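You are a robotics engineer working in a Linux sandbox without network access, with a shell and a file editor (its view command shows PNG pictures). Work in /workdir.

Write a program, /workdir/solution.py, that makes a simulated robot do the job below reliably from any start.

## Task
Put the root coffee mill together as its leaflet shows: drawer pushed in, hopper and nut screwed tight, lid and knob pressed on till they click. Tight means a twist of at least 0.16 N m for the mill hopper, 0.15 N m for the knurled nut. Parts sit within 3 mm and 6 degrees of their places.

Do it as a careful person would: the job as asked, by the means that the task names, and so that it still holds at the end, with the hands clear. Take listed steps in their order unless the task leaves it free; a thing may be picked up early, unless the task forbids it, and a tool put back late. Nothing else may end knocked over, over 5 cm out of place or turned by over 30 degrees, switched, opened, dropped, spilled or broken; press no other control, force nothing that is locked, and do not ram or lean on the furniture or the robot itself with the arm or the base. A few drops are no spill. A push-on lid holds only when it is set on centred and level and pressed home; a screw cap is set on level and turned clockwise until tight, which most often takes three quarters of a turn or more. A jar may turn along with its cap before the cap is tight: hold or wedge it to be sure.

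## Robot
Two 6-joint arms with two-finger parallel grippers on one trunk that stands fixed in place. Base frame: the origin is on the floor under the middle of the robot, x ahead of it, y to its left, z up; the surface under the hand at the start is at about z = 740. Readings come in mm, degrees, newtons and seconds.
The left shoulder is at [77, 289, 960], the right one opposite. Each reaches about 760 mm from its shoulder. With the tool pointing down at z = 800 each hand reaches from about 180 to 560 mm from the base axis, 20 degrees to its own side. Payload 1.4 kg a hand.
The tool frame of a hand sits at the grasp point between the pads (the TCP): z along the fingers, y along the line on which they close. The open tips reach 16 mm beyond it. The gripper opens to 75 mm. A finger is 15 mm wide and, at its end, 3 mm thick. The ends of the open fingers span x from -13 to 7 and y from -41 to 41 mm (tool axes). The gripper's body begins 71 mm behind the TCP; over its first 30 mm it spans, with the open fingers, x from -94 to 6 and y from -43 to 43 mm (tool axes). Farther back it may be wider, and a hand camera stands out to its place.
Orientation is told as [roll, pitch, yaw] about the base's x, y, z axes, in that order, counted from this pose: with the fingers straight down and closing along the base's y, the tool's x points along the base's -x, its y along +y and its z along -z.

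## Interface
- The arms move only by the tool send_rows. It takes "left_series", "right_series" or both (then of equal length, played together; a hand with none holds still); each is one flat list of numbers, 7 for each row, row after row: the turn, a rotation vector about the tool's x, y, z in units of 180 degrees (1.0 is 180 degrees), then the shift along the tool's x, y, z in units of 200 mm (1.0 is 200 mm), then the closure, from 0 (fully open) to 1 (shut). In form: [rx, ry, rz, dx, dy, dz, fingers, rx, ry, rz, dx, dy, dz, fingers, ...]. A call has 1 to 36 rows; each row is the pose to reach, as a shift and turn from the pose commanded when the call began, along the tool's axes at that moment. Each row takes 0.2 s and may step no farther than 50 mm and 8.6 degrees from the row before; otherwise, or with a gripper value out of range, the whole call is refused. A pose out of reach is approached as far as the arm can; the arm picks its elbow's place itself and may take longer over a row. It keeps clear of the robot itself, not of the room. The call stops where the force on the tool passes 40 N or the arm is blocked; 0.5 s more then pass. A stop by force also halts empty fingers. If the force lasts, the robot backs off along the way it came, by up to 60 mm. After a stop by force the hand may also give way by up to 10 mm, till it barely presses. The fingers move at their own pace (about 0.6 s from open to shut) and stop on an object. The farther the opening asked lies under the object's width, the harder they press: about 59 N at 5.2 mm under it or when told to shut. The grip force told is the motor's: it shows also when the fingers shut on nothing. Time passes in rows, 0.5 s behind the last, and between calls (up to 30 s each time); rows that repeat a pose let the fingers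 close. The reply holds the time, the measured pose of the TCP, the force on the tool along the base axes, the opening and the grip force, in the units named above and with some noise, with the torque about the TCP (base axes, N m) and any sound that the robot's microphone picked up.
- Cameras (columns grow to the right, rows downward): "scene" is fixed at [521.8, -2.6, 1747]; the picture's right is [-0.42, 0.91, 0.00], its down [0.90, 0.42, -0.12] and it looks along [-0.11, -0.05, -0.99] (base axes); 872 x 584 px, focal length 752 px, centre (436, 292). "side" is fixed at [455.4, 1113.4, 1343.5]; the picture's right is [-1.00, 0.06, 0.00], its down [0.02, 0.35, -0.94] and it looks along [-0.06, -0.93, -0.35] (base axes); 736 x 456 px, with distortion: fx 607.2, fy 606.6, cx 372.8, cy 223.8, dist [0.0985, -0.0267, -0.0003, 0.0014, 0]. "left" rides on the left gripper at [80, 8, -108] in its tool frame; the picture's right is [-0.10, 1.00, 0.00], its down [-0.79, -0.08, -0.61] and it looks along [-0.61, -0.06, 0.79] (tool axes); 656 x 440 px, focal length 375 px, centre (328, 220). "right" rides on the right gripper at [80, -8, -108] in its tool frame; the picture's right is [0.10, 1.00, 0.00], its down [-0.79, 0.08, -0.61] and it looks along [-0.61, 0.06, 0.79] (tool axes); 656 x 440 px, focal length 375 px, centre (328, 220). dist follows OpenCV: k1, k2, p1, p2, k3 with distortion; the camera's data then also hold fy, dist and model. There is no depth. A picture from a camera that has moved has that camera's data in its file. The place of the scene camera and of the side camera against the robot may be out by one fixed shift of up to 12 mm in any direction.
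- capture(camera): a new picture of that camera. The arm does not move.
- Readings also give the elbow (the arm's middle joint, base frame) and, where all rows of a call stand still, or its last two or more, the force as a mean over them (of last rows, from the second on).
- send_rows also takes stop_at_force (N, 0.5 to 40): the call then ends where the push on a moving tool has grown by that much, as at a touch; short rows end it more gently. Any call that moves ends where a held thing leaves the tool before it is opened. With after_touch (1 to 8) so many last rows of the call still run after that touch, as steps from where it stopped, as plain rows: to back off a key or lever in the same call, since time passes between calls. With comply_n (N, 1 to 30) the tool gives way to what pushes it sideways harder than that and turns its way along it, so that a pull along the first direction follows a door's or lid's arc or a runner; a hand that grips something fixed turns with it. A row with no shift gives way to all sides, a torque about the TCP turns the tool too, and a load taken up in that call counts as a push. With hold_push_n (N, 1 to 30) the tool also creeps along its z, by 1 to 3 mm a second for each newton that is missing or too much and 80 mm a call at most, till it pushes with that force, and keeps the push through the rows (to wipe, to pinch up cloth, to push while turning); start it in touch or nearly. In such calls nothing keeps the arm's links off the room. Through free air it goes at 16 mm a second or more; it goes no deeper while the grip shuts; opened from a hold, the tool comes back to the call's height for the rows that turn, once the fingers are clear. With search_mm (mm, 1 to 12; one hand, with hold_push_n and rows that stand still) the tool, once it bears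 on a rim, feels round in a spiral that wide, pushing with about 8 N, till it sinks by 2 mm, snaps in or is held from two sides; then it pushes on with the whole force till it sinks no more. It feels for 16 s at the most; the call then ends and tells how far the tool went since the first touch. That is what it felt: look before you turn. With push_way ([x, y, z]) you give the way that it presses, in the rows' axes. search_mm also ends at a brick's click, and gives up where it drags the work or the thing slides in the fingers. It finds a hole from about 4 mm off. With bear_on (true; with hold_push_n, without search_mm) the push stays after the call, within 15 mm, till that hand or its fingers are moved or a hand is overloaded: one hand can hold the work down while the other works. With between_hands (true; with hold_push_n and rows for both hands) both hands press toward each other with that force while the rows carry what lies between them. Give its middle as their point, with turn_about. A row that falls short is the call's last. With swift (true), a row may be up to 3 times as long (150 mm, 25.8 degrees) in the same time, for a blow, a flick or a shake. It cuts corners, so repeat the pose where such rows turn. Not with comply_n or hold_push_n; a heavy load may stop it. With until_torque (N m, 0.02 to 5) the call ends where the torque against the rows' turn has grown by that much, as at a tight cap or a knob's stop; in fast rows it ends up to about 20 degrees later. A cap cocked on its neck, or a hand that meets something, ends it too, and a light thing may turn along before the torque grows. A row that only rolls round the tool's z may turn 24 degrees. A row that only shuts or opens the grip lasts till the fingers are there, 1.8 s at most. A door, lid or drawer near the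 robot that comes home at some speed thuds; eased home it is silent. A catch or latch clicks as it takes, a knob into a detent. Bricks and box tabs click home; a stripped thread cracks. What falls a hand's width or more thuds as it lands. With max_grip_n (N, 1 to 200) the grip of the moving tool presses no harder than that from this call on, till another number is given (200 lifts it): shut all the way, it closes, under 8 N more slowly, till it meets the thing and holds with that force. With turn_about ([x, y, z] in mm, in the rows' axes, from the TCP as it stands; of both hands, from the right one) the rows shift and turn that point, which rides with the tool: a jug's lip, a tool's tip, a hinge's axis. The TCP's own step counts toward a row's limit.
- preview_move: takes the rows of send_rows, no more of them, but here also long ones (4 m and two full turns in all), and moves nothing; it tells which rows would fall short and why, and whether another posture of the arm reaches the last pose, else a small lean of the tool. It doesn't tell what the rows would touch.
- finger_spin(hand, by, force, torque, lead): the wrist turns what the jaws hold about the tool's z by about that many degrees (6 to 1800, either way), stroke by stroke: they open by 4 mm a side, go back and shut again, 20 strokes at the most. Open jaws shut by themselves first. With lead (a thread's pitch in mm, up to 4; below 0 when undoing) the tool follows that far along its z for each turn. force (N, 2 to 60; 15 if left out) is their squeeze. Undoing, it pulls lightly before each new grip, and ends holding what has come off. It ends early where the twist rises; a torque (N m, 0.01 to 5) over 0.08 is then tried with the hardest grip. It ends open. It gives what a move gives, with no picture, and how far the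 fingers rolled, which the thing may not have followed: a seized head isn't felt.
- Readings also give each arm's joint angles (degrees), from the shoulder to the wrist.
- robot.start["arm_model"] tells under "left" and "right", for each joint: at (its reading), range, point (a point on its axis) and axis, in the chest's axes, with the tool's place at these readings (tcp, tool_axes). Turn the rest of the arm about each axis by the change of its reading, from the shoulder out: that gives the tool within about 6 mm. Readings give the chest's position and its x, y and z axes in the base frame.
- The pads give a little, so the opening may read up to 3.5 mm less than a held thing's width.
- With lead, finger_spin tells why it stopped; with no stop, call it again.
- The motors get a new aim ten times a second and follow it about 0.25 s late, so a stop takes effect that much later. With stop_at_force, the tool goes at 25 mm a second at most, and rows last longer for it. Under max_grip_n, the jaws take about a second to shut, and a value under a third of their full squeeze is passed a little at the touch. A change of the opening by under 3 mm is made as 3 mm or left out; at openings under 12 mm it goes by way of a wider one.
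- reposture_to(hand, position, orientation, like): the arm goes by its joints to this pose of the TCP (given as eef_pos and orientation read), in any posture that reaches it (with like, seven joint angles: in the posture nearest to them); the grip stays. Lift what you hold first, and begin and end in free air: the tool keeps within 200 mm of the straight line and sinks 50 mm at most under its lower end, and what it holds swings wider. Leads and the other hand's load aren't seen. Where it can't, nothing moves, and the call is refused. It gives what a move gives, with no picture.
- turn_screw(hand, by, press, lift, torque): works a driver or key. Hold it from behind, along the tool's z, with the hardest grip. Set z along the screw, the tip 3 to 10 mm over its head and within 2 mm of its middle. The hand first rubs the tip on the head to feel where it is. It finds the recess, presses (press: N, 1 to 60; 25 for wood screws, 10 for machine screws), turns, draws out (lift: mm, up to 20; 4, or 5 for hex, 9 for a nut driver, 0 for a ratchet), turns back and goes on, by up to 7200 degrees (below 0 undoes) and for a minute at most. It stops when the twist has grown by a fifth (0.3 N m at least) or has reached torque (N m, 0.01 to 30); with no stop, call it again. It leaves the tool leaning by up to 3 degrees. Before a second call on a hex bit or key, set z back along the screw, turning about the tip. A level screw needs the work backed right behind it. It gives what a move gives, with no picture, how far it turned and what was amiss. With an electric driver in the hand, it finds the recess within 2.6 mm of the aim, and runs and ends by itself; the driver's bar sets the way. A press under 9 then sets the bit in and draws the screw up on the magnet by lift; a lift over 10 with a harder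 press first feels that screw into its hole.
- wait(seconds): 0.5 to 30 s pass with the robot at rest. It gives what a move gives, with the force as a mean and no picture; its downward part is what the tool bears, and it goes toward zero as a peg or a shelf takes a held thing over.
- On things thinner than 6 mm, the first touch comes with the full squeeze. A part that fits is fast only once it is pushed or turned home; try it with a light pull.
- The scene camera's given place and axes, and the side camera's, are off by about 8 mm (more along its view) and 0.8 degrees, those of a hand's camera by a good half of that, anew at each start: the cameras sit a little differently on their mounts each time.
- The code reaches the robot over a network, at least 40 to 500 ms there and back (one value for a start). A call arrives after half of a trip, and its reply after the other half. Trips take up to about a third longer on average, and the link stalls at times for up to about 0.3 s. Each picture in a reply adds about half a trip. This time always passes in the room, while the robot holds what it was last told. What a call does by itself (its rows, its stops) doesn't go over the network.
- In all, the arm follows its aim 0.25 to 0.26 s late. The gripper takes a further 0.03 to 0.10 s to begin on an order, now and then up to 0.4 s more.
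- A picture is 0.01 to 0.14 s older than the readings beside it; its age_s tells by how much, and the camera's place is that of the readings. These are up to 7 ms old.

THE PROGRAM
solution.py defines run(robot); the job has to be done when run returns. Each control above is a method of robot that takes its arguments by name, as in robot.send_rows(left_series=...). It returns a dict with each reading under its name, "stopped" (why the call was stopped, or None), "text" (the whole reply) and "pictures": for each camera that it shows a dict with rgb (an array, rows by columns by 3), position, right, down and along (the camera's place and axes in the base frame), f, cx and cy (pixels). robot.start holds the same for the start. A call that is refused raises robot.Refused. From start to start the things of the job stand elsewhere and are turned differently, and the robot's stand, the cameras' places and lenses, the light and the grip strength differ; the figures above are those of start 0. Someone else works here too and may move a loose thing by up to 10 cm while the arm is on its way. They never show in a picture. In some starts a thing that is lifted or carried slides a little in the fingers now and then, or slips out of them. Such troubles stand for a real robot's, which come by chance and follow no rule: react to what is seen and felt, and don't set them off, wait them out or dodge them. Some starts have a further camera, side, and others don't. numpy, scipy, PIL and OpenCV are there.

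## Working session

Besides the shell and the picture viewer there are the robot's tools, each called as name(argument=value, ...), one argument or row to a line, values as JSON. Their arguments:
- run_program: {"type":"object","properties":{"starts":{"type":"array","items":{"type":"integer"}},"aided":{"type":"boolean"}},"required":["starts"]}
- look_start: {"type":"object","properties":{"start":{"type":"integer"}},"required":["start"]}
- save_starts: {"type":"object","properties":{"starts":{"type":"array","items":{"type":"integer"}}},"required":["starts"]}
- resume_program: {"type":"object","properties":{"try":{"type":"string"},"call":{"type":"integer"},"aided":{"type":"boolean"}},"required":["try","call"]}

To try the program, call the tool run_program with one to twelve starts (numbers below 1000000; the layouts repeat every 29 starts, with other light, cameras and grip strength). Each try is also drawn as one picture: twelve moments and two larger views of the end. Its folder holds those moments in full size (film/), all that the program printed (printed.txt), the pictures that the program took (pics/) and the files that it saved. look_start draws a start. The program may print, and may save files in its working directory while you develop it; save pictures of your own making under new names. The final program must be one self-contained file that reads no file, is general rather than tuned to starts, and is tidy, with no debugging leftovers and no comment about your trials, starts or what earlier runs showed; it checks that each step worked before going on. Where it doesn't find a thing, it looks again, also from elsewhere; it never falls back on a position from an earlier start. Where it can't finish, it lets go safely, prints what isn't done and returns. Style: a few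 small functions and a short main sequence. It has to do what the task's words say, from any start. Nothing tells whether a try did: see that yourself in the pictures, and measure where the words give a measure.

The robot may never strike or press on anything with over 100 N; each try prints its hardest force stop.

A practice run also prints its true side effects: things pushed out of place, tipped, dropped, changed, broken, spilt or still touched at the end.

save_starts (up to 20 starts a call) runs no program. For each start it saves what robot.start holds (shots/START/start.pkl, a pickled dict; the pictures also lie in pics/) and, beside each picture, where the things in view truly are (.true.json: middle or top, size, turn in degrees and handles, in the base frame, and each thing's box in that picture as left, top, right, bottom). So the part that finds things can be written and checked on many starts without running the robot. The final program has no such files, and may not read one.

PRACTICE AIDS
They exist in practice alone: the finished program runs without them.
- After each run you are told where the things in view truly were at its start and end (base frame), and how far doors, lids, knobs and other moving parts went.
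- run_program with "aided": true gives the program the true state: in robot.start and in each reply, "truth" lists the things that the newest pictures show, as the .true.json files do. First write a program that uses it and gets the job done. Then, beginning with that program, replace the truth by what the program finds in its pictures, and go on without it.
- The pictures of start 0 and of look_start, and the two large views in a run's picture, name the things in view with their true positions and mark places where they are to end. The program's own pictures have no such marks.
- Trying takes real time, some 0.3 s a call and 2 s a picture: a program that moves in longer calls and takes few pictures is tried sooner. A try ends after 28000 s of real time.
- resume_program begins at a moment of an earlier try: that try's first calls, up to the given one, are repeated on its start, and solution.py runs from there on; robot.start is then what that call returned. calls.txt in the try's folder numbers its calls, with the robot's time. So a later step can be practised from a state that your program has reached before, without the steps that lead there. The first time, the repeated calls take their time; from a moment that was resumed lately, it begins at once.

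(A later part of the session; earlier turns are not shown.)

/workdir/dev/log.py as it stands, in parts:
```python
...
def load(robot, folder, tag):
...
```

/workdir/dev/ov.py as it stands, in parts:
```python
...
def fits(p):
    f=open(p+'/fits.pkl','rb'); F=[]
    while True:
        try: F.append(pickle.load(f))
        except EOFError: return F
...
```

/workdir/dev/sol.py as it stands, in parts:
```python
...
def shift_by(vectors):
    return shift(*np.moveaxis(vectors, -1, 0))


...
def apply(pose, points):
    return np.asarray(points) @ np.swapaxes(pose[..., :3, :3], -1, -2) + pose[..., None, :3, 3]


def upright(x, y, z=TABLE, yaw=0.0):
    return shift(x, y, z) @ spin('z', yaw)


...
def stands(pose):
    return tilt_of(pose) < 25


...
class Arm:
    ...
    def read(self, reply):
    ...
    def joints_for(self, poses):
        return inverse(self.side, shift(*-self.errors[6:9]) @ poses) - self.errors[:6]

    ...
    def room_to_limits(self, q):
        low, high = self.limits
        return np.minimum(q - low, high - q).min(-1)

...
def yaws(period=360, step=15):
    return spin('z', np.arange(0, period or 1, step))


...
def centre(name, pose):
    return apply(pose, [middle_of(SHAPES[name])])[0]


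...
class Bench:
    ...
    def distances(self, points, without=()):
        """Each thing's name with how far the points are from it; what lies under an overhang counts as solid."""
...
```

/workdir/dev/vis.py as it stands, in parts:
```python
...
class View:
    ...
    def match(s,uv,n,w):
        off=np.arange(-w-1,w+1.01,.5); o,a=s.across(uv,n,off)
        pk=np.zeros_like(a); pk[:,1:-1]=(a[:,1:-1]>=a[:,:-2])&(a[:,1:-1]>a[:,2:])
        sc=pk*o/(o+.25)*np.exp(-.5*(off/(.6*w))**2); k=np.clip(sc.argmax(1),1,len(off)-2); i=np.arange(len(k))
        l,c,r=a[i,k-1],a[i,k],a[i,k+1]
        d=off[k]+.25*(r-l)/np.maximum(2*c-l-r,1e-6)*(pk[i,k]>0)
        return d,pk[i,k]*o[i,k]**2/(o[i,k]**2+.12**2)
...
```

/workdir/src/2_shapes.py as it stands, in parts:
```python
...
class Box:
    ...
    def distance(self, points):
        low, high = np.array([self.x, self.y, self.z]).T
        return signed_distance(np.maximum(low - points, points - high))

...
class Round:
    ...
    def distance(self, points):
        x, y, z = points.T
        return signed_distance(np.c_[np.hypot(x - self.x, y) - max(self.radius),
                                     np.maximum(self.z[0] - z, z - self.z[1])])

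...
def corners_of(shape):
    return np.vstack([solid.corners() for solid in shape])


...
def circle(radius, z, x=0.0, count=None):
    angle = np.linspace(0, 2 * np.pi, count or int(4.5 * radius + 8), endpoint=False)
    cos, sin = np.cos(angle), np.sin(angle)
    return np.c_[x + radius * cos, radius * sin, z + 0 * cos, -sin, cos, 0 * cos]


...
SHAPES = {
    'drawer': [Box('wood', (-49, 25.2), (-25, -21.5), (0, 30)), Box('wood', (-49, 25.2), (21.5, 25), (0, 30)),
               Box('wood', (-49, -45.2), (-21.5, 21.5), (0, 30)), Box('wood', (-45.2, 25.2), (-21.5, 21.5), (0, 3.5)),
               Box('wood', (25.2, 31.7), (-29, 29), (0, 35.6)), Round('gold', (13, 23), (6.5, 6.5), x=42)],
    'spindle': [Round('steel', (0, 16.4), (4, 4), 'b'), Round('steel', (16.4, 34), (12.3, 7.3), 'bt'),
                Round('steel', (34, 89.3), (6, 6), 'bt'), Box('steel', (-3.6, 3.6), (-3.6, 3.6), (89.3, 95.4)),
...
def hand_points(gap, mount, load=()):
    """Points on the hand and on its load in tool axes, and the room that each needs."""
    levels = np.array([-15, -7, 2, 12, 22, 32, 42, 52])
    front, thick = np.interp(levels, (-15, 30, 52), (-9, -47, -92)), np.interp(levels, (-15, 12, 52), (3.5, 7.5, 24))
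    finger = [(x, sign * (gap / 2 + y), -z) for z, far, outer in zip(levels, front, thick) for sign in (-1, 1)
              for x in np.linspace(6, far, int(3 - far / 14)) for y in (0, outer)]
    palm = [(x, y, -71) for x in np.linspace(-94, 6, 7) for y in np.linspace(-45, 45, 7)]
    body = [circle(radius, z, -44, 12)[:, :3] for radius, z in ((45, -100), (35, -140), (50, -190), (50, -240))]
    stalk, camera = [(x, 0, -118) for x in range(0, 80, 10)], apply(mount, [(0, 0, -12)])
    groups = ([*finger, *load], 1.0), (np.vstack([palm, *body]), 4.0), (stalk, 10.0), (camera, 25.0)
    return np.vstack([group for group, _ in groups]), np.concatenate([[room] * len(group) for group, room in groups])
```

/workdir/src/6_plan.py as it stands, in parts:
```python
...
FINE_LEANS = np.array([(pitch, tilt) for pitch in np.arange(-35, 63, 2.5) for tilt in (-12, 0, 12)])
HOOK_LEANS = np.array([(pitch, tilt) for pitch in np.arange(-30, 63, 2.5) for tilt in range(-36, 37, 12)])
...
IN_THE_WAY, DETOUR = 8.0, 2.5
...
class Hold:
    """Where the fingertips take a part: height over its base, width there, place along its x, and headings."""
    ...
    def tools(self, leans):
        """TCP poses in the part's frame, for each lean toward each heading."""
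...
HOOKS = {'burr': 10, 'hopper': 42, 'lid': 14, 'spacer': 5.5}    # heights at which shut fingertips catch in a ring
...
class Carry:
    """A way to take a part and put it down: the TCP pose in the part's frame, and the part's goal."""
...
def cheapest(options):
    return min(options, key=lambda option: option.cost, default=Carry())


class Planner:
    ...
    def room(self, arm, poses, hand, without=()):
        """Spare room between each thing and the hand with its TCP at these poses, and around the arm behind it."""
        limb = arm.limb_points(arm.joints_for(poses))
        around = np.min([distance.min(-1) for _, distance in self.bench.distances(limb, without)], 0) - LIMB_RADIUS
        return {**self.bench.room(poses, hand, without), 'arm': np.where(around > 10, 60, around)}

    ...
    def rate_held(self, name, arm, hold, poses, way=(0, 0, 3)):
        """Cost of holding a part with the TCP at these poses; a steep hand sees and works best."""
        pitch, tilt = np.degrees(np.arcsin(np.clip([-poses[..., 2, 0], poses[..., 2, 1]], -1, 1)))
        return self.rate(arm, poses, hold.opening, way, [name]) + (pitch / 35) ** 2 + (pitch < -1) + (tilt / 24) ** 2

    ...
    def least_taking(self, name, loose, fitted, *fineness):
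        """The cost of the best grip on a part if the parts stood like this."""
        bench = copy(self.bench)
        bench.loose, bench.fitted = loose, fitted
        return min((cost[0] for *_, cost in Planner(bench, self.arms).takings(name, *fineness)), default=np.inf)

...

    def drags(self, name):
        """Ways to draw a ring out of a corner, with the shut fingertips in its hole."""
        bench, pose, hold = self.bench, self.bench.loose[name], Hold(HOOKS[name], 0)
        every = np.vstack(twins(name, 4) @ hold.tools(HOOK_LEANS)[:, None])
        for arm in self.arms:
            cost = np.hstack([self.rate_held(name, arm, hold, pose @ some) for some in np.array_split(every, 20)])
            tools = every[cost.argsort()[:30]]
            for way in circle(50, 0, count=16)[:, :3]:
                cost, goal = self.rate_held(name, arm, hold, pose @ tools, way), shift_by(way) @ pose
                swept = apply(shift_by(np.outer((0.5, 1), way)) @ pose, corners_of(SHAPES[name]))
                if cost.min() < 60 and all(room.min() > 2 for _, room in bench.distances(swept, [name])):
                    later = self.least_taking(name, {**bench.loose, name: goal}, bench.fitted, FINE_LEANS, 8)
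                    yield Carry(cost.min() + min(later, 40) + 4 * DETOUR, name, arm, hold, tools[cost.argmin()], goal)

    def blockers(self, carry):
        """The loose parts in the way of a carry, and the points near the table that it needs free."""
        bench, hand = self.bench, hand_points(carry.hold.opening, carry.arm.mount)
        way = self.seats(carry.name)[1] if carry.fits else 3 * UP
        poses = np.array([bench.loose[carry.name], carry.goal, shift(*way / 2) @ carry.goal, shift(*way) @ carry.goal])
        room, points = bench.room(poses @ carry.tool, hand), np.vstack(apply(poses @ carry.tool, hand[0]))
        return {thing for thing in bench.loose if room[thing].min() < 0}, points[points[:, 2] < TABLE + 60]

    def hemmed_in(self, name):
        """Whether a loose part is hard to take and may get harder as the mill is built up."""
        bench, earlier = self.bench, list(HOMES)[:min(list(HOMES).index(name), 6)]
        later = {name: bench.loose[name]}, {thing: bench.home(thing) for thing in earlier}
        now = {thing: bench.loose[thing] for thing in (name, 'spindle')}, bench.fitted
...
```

```bash
cd /workdir; cat > /tmp/near2.py <<'E'
import sys,time,re; sys.path.insert(0,'/workdir/dev'); import ck, numpy as np, glob, os, rd, ov
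np.set_printoptions(precision=0,suppress=True,linewidth=200)
runs=sorted(os.path.basename(r) for r in glob.glob('/workdir/runs/04[5689]_*')+glob.glob('/workdir/runs/05[0156]_*'))
runs=[r for r in runs if int(r.split('start')[1])%29 in (0,5,7,13,14,18,22,23) or 'held up' in open(f'/workdir/runs/{r}/dbg.txt').read()]
for run in runs[int(sys.argv[1])::2]:
    try: G,h=ck.get(run,0)
    except Exception: continue
    b=h.bench; inv,apply=G['inv'],G['apply']; b.loose={}; b.block=None
    L=rd.load('/workdir/runs/'+run,False); fits={}
    for F in ov.fits('/workdir/runs/'+run):
        if F['name']=='mill' and F['support']>0.35 and F['count']>150 and L[F['n']][2]['pictures']:
            cam=list(L[F['n']][2]['pictures'])[0]
            if cam!='scene': fits[F['n']]=cam,F
    dbg={}
    for l in open(f'/workdir/runs/{run}/dbg.txt'):
        m=re.match(r'\[(\d+)\]\s+(.*)',l)
        if m and ('follow' in l or 'TROUBLE' in l or 'take' in l or 'drag' in l): dbg[int(m[1])]=dbg.get(int(m[1]),'')+' '+m[2].strip()
    anchor={}
    for n,(name,kw,o) in enumerate(L):
        for a in h.arms:
            if a.side+'_finger_gap' in o: a.read(o)
        if n in fits:
            cam,F=fits[n]; a=h.arms[cam=='right']
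            anchor[cam]=b.mill@inv(F['pose'])@F['view']@inv(a.mount)@inv(G['forward'](cam,a.q))
        if not any(w in dbg.get(n,'') for w in ('held up','take','drag')): continue
        for a in h.arms:
            if a.side not in anchor: continue
            T=anchor[a.side]@G['forward'](a.side,a.q); P,need=G['hand_points'](a.gap,G['MOUNT'][a.side])
            if T[2,3]>800: continue
            P=np.vstack([P,apply(a.mount,[(0,0,-12)])]); need=np.r_[need,25]
            d=dict(b.distances(apply(T,P)))['mill']-need
            fin=d[(need==1)&(P[:,2]<-20)].min(); palm=d[need==4].min(); st=d[need==10].min()
            if min(fin,palm,st,d[-2])<4: print('HELD' if 'held' in dbg[n] else 'ok  ',run,n,'finger %.1f palm %.1f stalk %.1f camnominal %.1f camest %.1f'%(fin,palm,st,d[-2],d[-1]),dbg[n][dbg[n].find('miss'):][:24])
E
(OMP_NUM_THREADS=1 python3 /tmp/near2.py 0 > /tmp/o1 2>&1 &); OMP_NUM_THREADS=1 python3 /tmp/near2.py 1 > /tmp/o2 2>&1; sleep 8; sort /tmp/o1 /tmp/o2 | cut -c1-170
```

```text
HELD 051_start179 88 finger 4.3 palm -4.6 stalk 19.2 camnominal 5.2 camest 0.1 miss [ 2.  -0.3  4.1] TR
HELD 055_start203 127 finger -0.0 palm 9.8 stalk 18.9 camnominal 1.8 camest 4.1 miss [11.1  2.   9.4] TR
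HELD 055_start208 359 finger -0.7 palm 4.2 stalk 5.7 camnominal -4.4 camest 1.4 miss [2.6 1.  5.6] TROUB
HELD 055_start208 378 finger 1.9 palm 3.5 stalk -0.4 camnominal -11.8 camest -6.5 miss [6.8 1.5 8. ] TROUB
HELD 055_start208 399 finger 2.0 palm 3.8 stalk 0.2 camnominal -11.9 camest -6.6 miss [6.4 1.8 8. ] TROUB
HELD 055_start208 419 finger 0.8 palm 4.5 stalk 6.4 camnominal -4.1 camest 1.2 miss [3.7 1.8 5.6] TROUB
HELD 055_start208 438 finger 1.2 palm 3.8 stalk 5.6 camnominal -4.9 camest 0.4 miss [3.8 2.5 5.1] TROUB
HELD 056_start237 117 finger 3.6 palm 7.3 stalk 18.9 camnominal 4.7 camest 2.3 miss [5.1 0.4 3.7] TROUB
HELD 056_start237 136 finger 1.3 palm 5.1 stalk 15.0 camnominal -2.0 camest -0.6 miss [6.8 0.3 4.7] TROUB
ok   045_start63 111 finger 7.3 palm 3.3 stalk 8.7 camnominal -4.4 camest 2.8 miss [-0.4  0.6 -1.4] t=
ok   045_start7 365 finger 12.4 palm -7.8 stalk 9.0 camnominal 4.0 camest -0.4 miss [1.5 0.2 5. ] t=101
ok   045_start7 393 finger 1.8 palm -0.9 stalk 45.5 camnominal 35.0 camest 35.0 miss [ 0.4 -0.2  0.3] t=
ok   049_start116 118 finger 8.8 palm 3.6 stalk 22.7 camnominal 4.6 camest 5.0 miss [-0.8  0.4 -0.9] t=
ok   049_start129 710 finger 0.8 palm 1.4 stalk 50.0 camnominal 35.0 camest 35.0 miss [ 1.7 -1.8 -0.6] t=
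ok   049_start139 186 finger 59.0 palm 54.2 stalk 19.2 camnominal -0.1 camest -1.9 miss [1.2 0.6 2. ] t=559
ok   049_start139 411 finger 2.4 palm 5.2 stalk 50.0 camnominal 35.0 camest 35.0 miss [-0.1  0.   1. ] t=
ok   050_start150 107 finger 7.1 palm -1.6 stalk 10.0 camnominal -2.4 camest -3.6 miss [-0.1 -0.6 -1. ] t=
ok   050_start152 332 finger 9.6 palm -7.6 stalk -1.0 camnominal 1.8 camest 6.1 miss [ 0.8 -0.4 -0.3] t=
ok   050_start152 368 finger 6.6 palm 3.0 stalk 45.3 camnominal 35.0 camest 35.0 miss [ 0.4 -0.3  0.4] t=
ok   050_start152 391 finger 1.4 palm -1.4 stalk 44.6 camnominal 35.0 camest 35.0 miss [-0.9 -0.  -1.4] t=
ok   051_start179 107 finger 7.9 palm -1.2 stalk 16.3 camnominal 4.7 camest -0.4 miss [2.  0.5 1.9] t=409
ok   051_start181 312 finger 9.7 palm -5.5 stalk -4.1 camnominal -3.0 camest -0.4 miss [1.9 0.6 1.5] t=859
ok   051_start181 338 finger 2.5 palm -2.1 stalk 38.1 camnominal 35.0 camest 35.0 miss [-1.2  0.1  0.7] t=
ok   051_start188 363 finger 9.6 palm 2.4 stalk 38.6 camnominal 35.0 camest 35.0 miss [ 0.5 -0.5  0.7] t=
ok   055_start203 145 finger 9.4 palm 3.1 stalk 33.0 camnominal 12.3 camest 8.7 miss [1.  0.2 1.4] t=498
ok   055_start208 400 finger 2.5 palm 3.7 stalk -0.2 camnominal -12.3 camest -7.2 }
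ok   055_start210 271 finger 14.9 palm -6.1 stalk -0.9 camnominal -3.3 camest -1.5 miss [0.7 0.  0.9] t=815
ok   055_start210 296 finger 0.8 palm -1.8 stalk 44.0 camnominal 35.0 camest 35.0 miss [-0.3 -0.8 -0.9] t=
ok   055_start216 588 finger -1.4 palm -0.4 stalk 49.6 camnominal 35.0 camest 35.0 miss [ 0.4 -1.3  0.5] t=
ok   055_start217 381 finger 9.8 palm 2.6 stalk 37.6 camnominal 35.0 camest 35.0 miss [ 0.2  0.4 -0.4] t=
ok   056_start237 157 finger 0.2 palm 3.3 stalk 17.2 camnominal 4.7 camest 1.1 miss [3.4 0.7 3. ] t=576
ok   056_start237 86 finger 7.6 palm -0.8 stalk 11.2 camnominal -0.9 camest 0.6 miss [ 0.3 -0.   0.6] t=
ok   056_start245 65 finger 1.3 palm 2.9 stalk 50.0 camnominal 35.0 camest 35.0 miss [-0.1 -0.8 -0.2] t=
ok   056_start246 89 finger 3.9 palm 4.1 stalk 50.0 camnominal 35.0 camest 35.0 miss [ 0.4  0.9 -0.7] t=
ok   056_start266 166 finger 28.4 palm 13.9 stalk 2.1 camnominal 4.0 camest 2.2 miss [ 0.2 -0.2 -0.7] t=
ok   056_start266 87 finger 8.3 palm -0.3 stalk 11.0 camnominal -1.2 camest -2.2 miss [0.4 0.5 1.1] t=291
```

```bash
cd /workdir; cp -r src /tmp/src_056b; cat > /tmp/ed.py <<'E'
import sys,re; sys.path.insert(0,'/tmp'); from e import sub
p='/workdir/src/6_plan.py'; s=open(p).read()
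a=s.index('    def drags(self, name):'); b=s.index('    def blockers(self, carry):')
s=s[:a]+'''    def drags(self, name):
        """Ways to get a part out of a corner with the shut fingertips, set in its hole or behind it."""
        bench, pose, corners = self.bench, self.bench.loose[name], corners_of(SHAPES[name])
        hooked, middle = name in HOOKS and stands(pose), centre(name, pose)
        hold = Hold(HOOKS[name] if hooked else 3, 0)
        every = upright(*middle[:2]) @ np.vstack(yaws(360, 4) @ hold.tools(HOOK_LEANS)[:, None])
        within_reach = {arm: every[arm.room_to_limits(arm.joints_for(every)) > -25 * (not hooked)] for arm in self.arms}
        for along in circle(1, 0, count=16)[:, :3]:
            behind = 0 if hooked else 8 + ((middle - apply(pose, corners)) @ along).max()
            swept, options = shift_by(np.outer((25, 50), along)) @ pose, []
            if all(room.min() > 2 for _, room in bench.distances(apply(swept, corners), [name])):
                for arm, hands in within_reach.items():
                    hands = shift_by(-behind * along) @ hands
                    for some in np.array_split(hands, 20) if len(hands) > 20 else ():
                        cost = self.rate_held(name, arm, hold, some, 50 * along)
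                        if not hooked:
                            inside = apply(inv(pose) @ some, hand_points(0, arm.mount)[0]).reshape(-1, 3)
                            cost[np.min([s.distance(inside) for s in SHAPES[name]], 0).reshape(len(some), -1).min(1) < 3] = np.inf
                        options.append(Carry(cost.min(), name, arm, hold, inv(pose) @ some[cost.argmin()], swept[1]))
            best = cheapest(options)
            if best.cost < 60:
                later = self.least_taking(name, {**bench.loose, name: best.goal}, bench.fitted, FINE_LEANS, 8)
                print(name, along.round(1), best.arm.side, round(best.cost, 1), round(later, 1))
                yield replace(best, cost=best.cost + min(later, 40) + 4 * DETOUR)

'''+s[b:]
open(p,'w').write(s)
sub('/workdir/src/2_shapes.py','''    groups = ([*finger, *load], 1.0), (np.vstack([palm, *body]), 4.0), (stalk, 10.0), (camera, 25.0)
''','''    backs = [point for point in finger if point[0] == 6 and point[2] < -25]
    groups = ([*finger, *load], 1.0), (np.vstack([backs, palm, *body]), 4.0), (stalk, 10.0), (camera, 25.0)
''')
E
python3 /tmp/ed.py; dev/build.sh dev/log.py; cat > /tmp/tdrag.py <<'E'
import sys,time; sys.path.insert(0,'/workdir/dev'); import ck, numpy as np
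np.set_printoptions(precision=1,suppress=True,linewidth=200)
for spec in sys.argv[1:]:
    run,tag,name=spec.split(':')
    G,h=ck.get(run,tag); b=h.bench; P=h.planner; pose=b.loose[name]
    for a in h.arms: a.mishaps=[]
    print('==',spec,(G['inv'](b.mill)@pose)[:2,3],'tilt',round(G['tilt_of'](pose)),'take',P.least_taking(name,b.loose,b.fitted,G['FINE_LEANS'],4)); t=time.time()
    c=G['cheapest'](list(P.drags(name))); print('  time %.0f'%(time.time()-t),c.cost)
    if c.arm:
        T=pose@c.tool; r=P.room(c.arm,T[None],G['hand_points'](0,c.arm.mount))
        print('  ',c.arm.side,'goal',(G['inv'](b.mill)@c.goal)[:2,3],'q',c.arm.joints_for(T),'lean',np.degrees(np.arcsin([-T[2,0],T[2,1]])),{k:round(float(v[0]),1) for k,v in r.items() if v[0]<8})
E
(OMP_NUM_THREADS=1 timeout 550 python3 /tmp/tdrag.py 056_start237:10:nut 056_start237:1:nut 055_start208:7:nut > /tmp/o1 2>&1 &); OMP_NUM_THREADS=1 timeout 550 python3 /tmp/tdrag.py 056_start239:5:spacer 056_start239:10:spacer 055_start210:5:spacer 056_start246:1:nut > /tmp/o2 2>&1; sleep 20; cat /tmp/o1 /tmp/o2
```

```text
== 056_start239:5:spacer [-79.6 -72.1] tilt 0 take inf
spacer [-0.7 -0.7  0. ] right 37.2 12.9
  time 18 60.16031379987704
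   right goal [-79.6 -22.1] q [ 8.1 81.9 33.1 26.5 28.1  7.2] lean [40.2 24. ] {'spacer': -5.3, 'mill': -6.0, 'leaflet': 6.5}
== 056_start239:10:spacer [-80.1 -76.9] tilt 0 take inf
  time 14 inf
== 055_start210:5:spacer [-82.5 -73.9] tilt 0 take inf
spacer [-0.7 -0.7  0. ] right 47.4 9.5
spacer [-0.4 -0.9  0. ] right 52.2 4.2
  time 15 66.4236480194545
   right goal [-101.6  -27.7] q [ 8.2 80.  38.4 20.  28.4  8.1] lean [42.3 24. ] {'spacer': -5.3, 'mill': -6.5, 'table': 5.0}
== 056_start246:1:nut [ -27.2 -108.6] tilt 0 take 11.36079969041237
nut [-0. -1.  0.] left 29.9 inf
  time 33 79.94216192234455
   left goal [-62.6 -73.2] q [-23.5  75.6  53.9  -6.1 -11.7 -38.8] lean [ 36.6 -36. ] {'nut': 4.4, 'table': -2.7}
```

```bash
cd /workdir; ls; cat /tmp/o1 2>/dev/null | tail -40; wc -l src/*.py; ps aux | grep python | head
```

```text
dev
pics
runs
shots
solution.py
src
start0
   139 src/1_geometry.py
   213 src/2_shapes.py
   260 src/3_vision.py
   244 src/4_arm.py
   285 src/5_bench.py
   469 src/6_plan.py
   392 src/7_hands.py
   396 src/8_job.py
  2398 total
agent    18775  0.0  0.0   7696  3256 ?        S    01:22   0:00 timeout 550 python3 /tmp/tdrag.py 056_start237:10:nut 056_start237:1:nut 055_start208:7:nut
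agent    18804  0.0  0.0   4320  2648 ?        S    01:25   0:00 grep python
```

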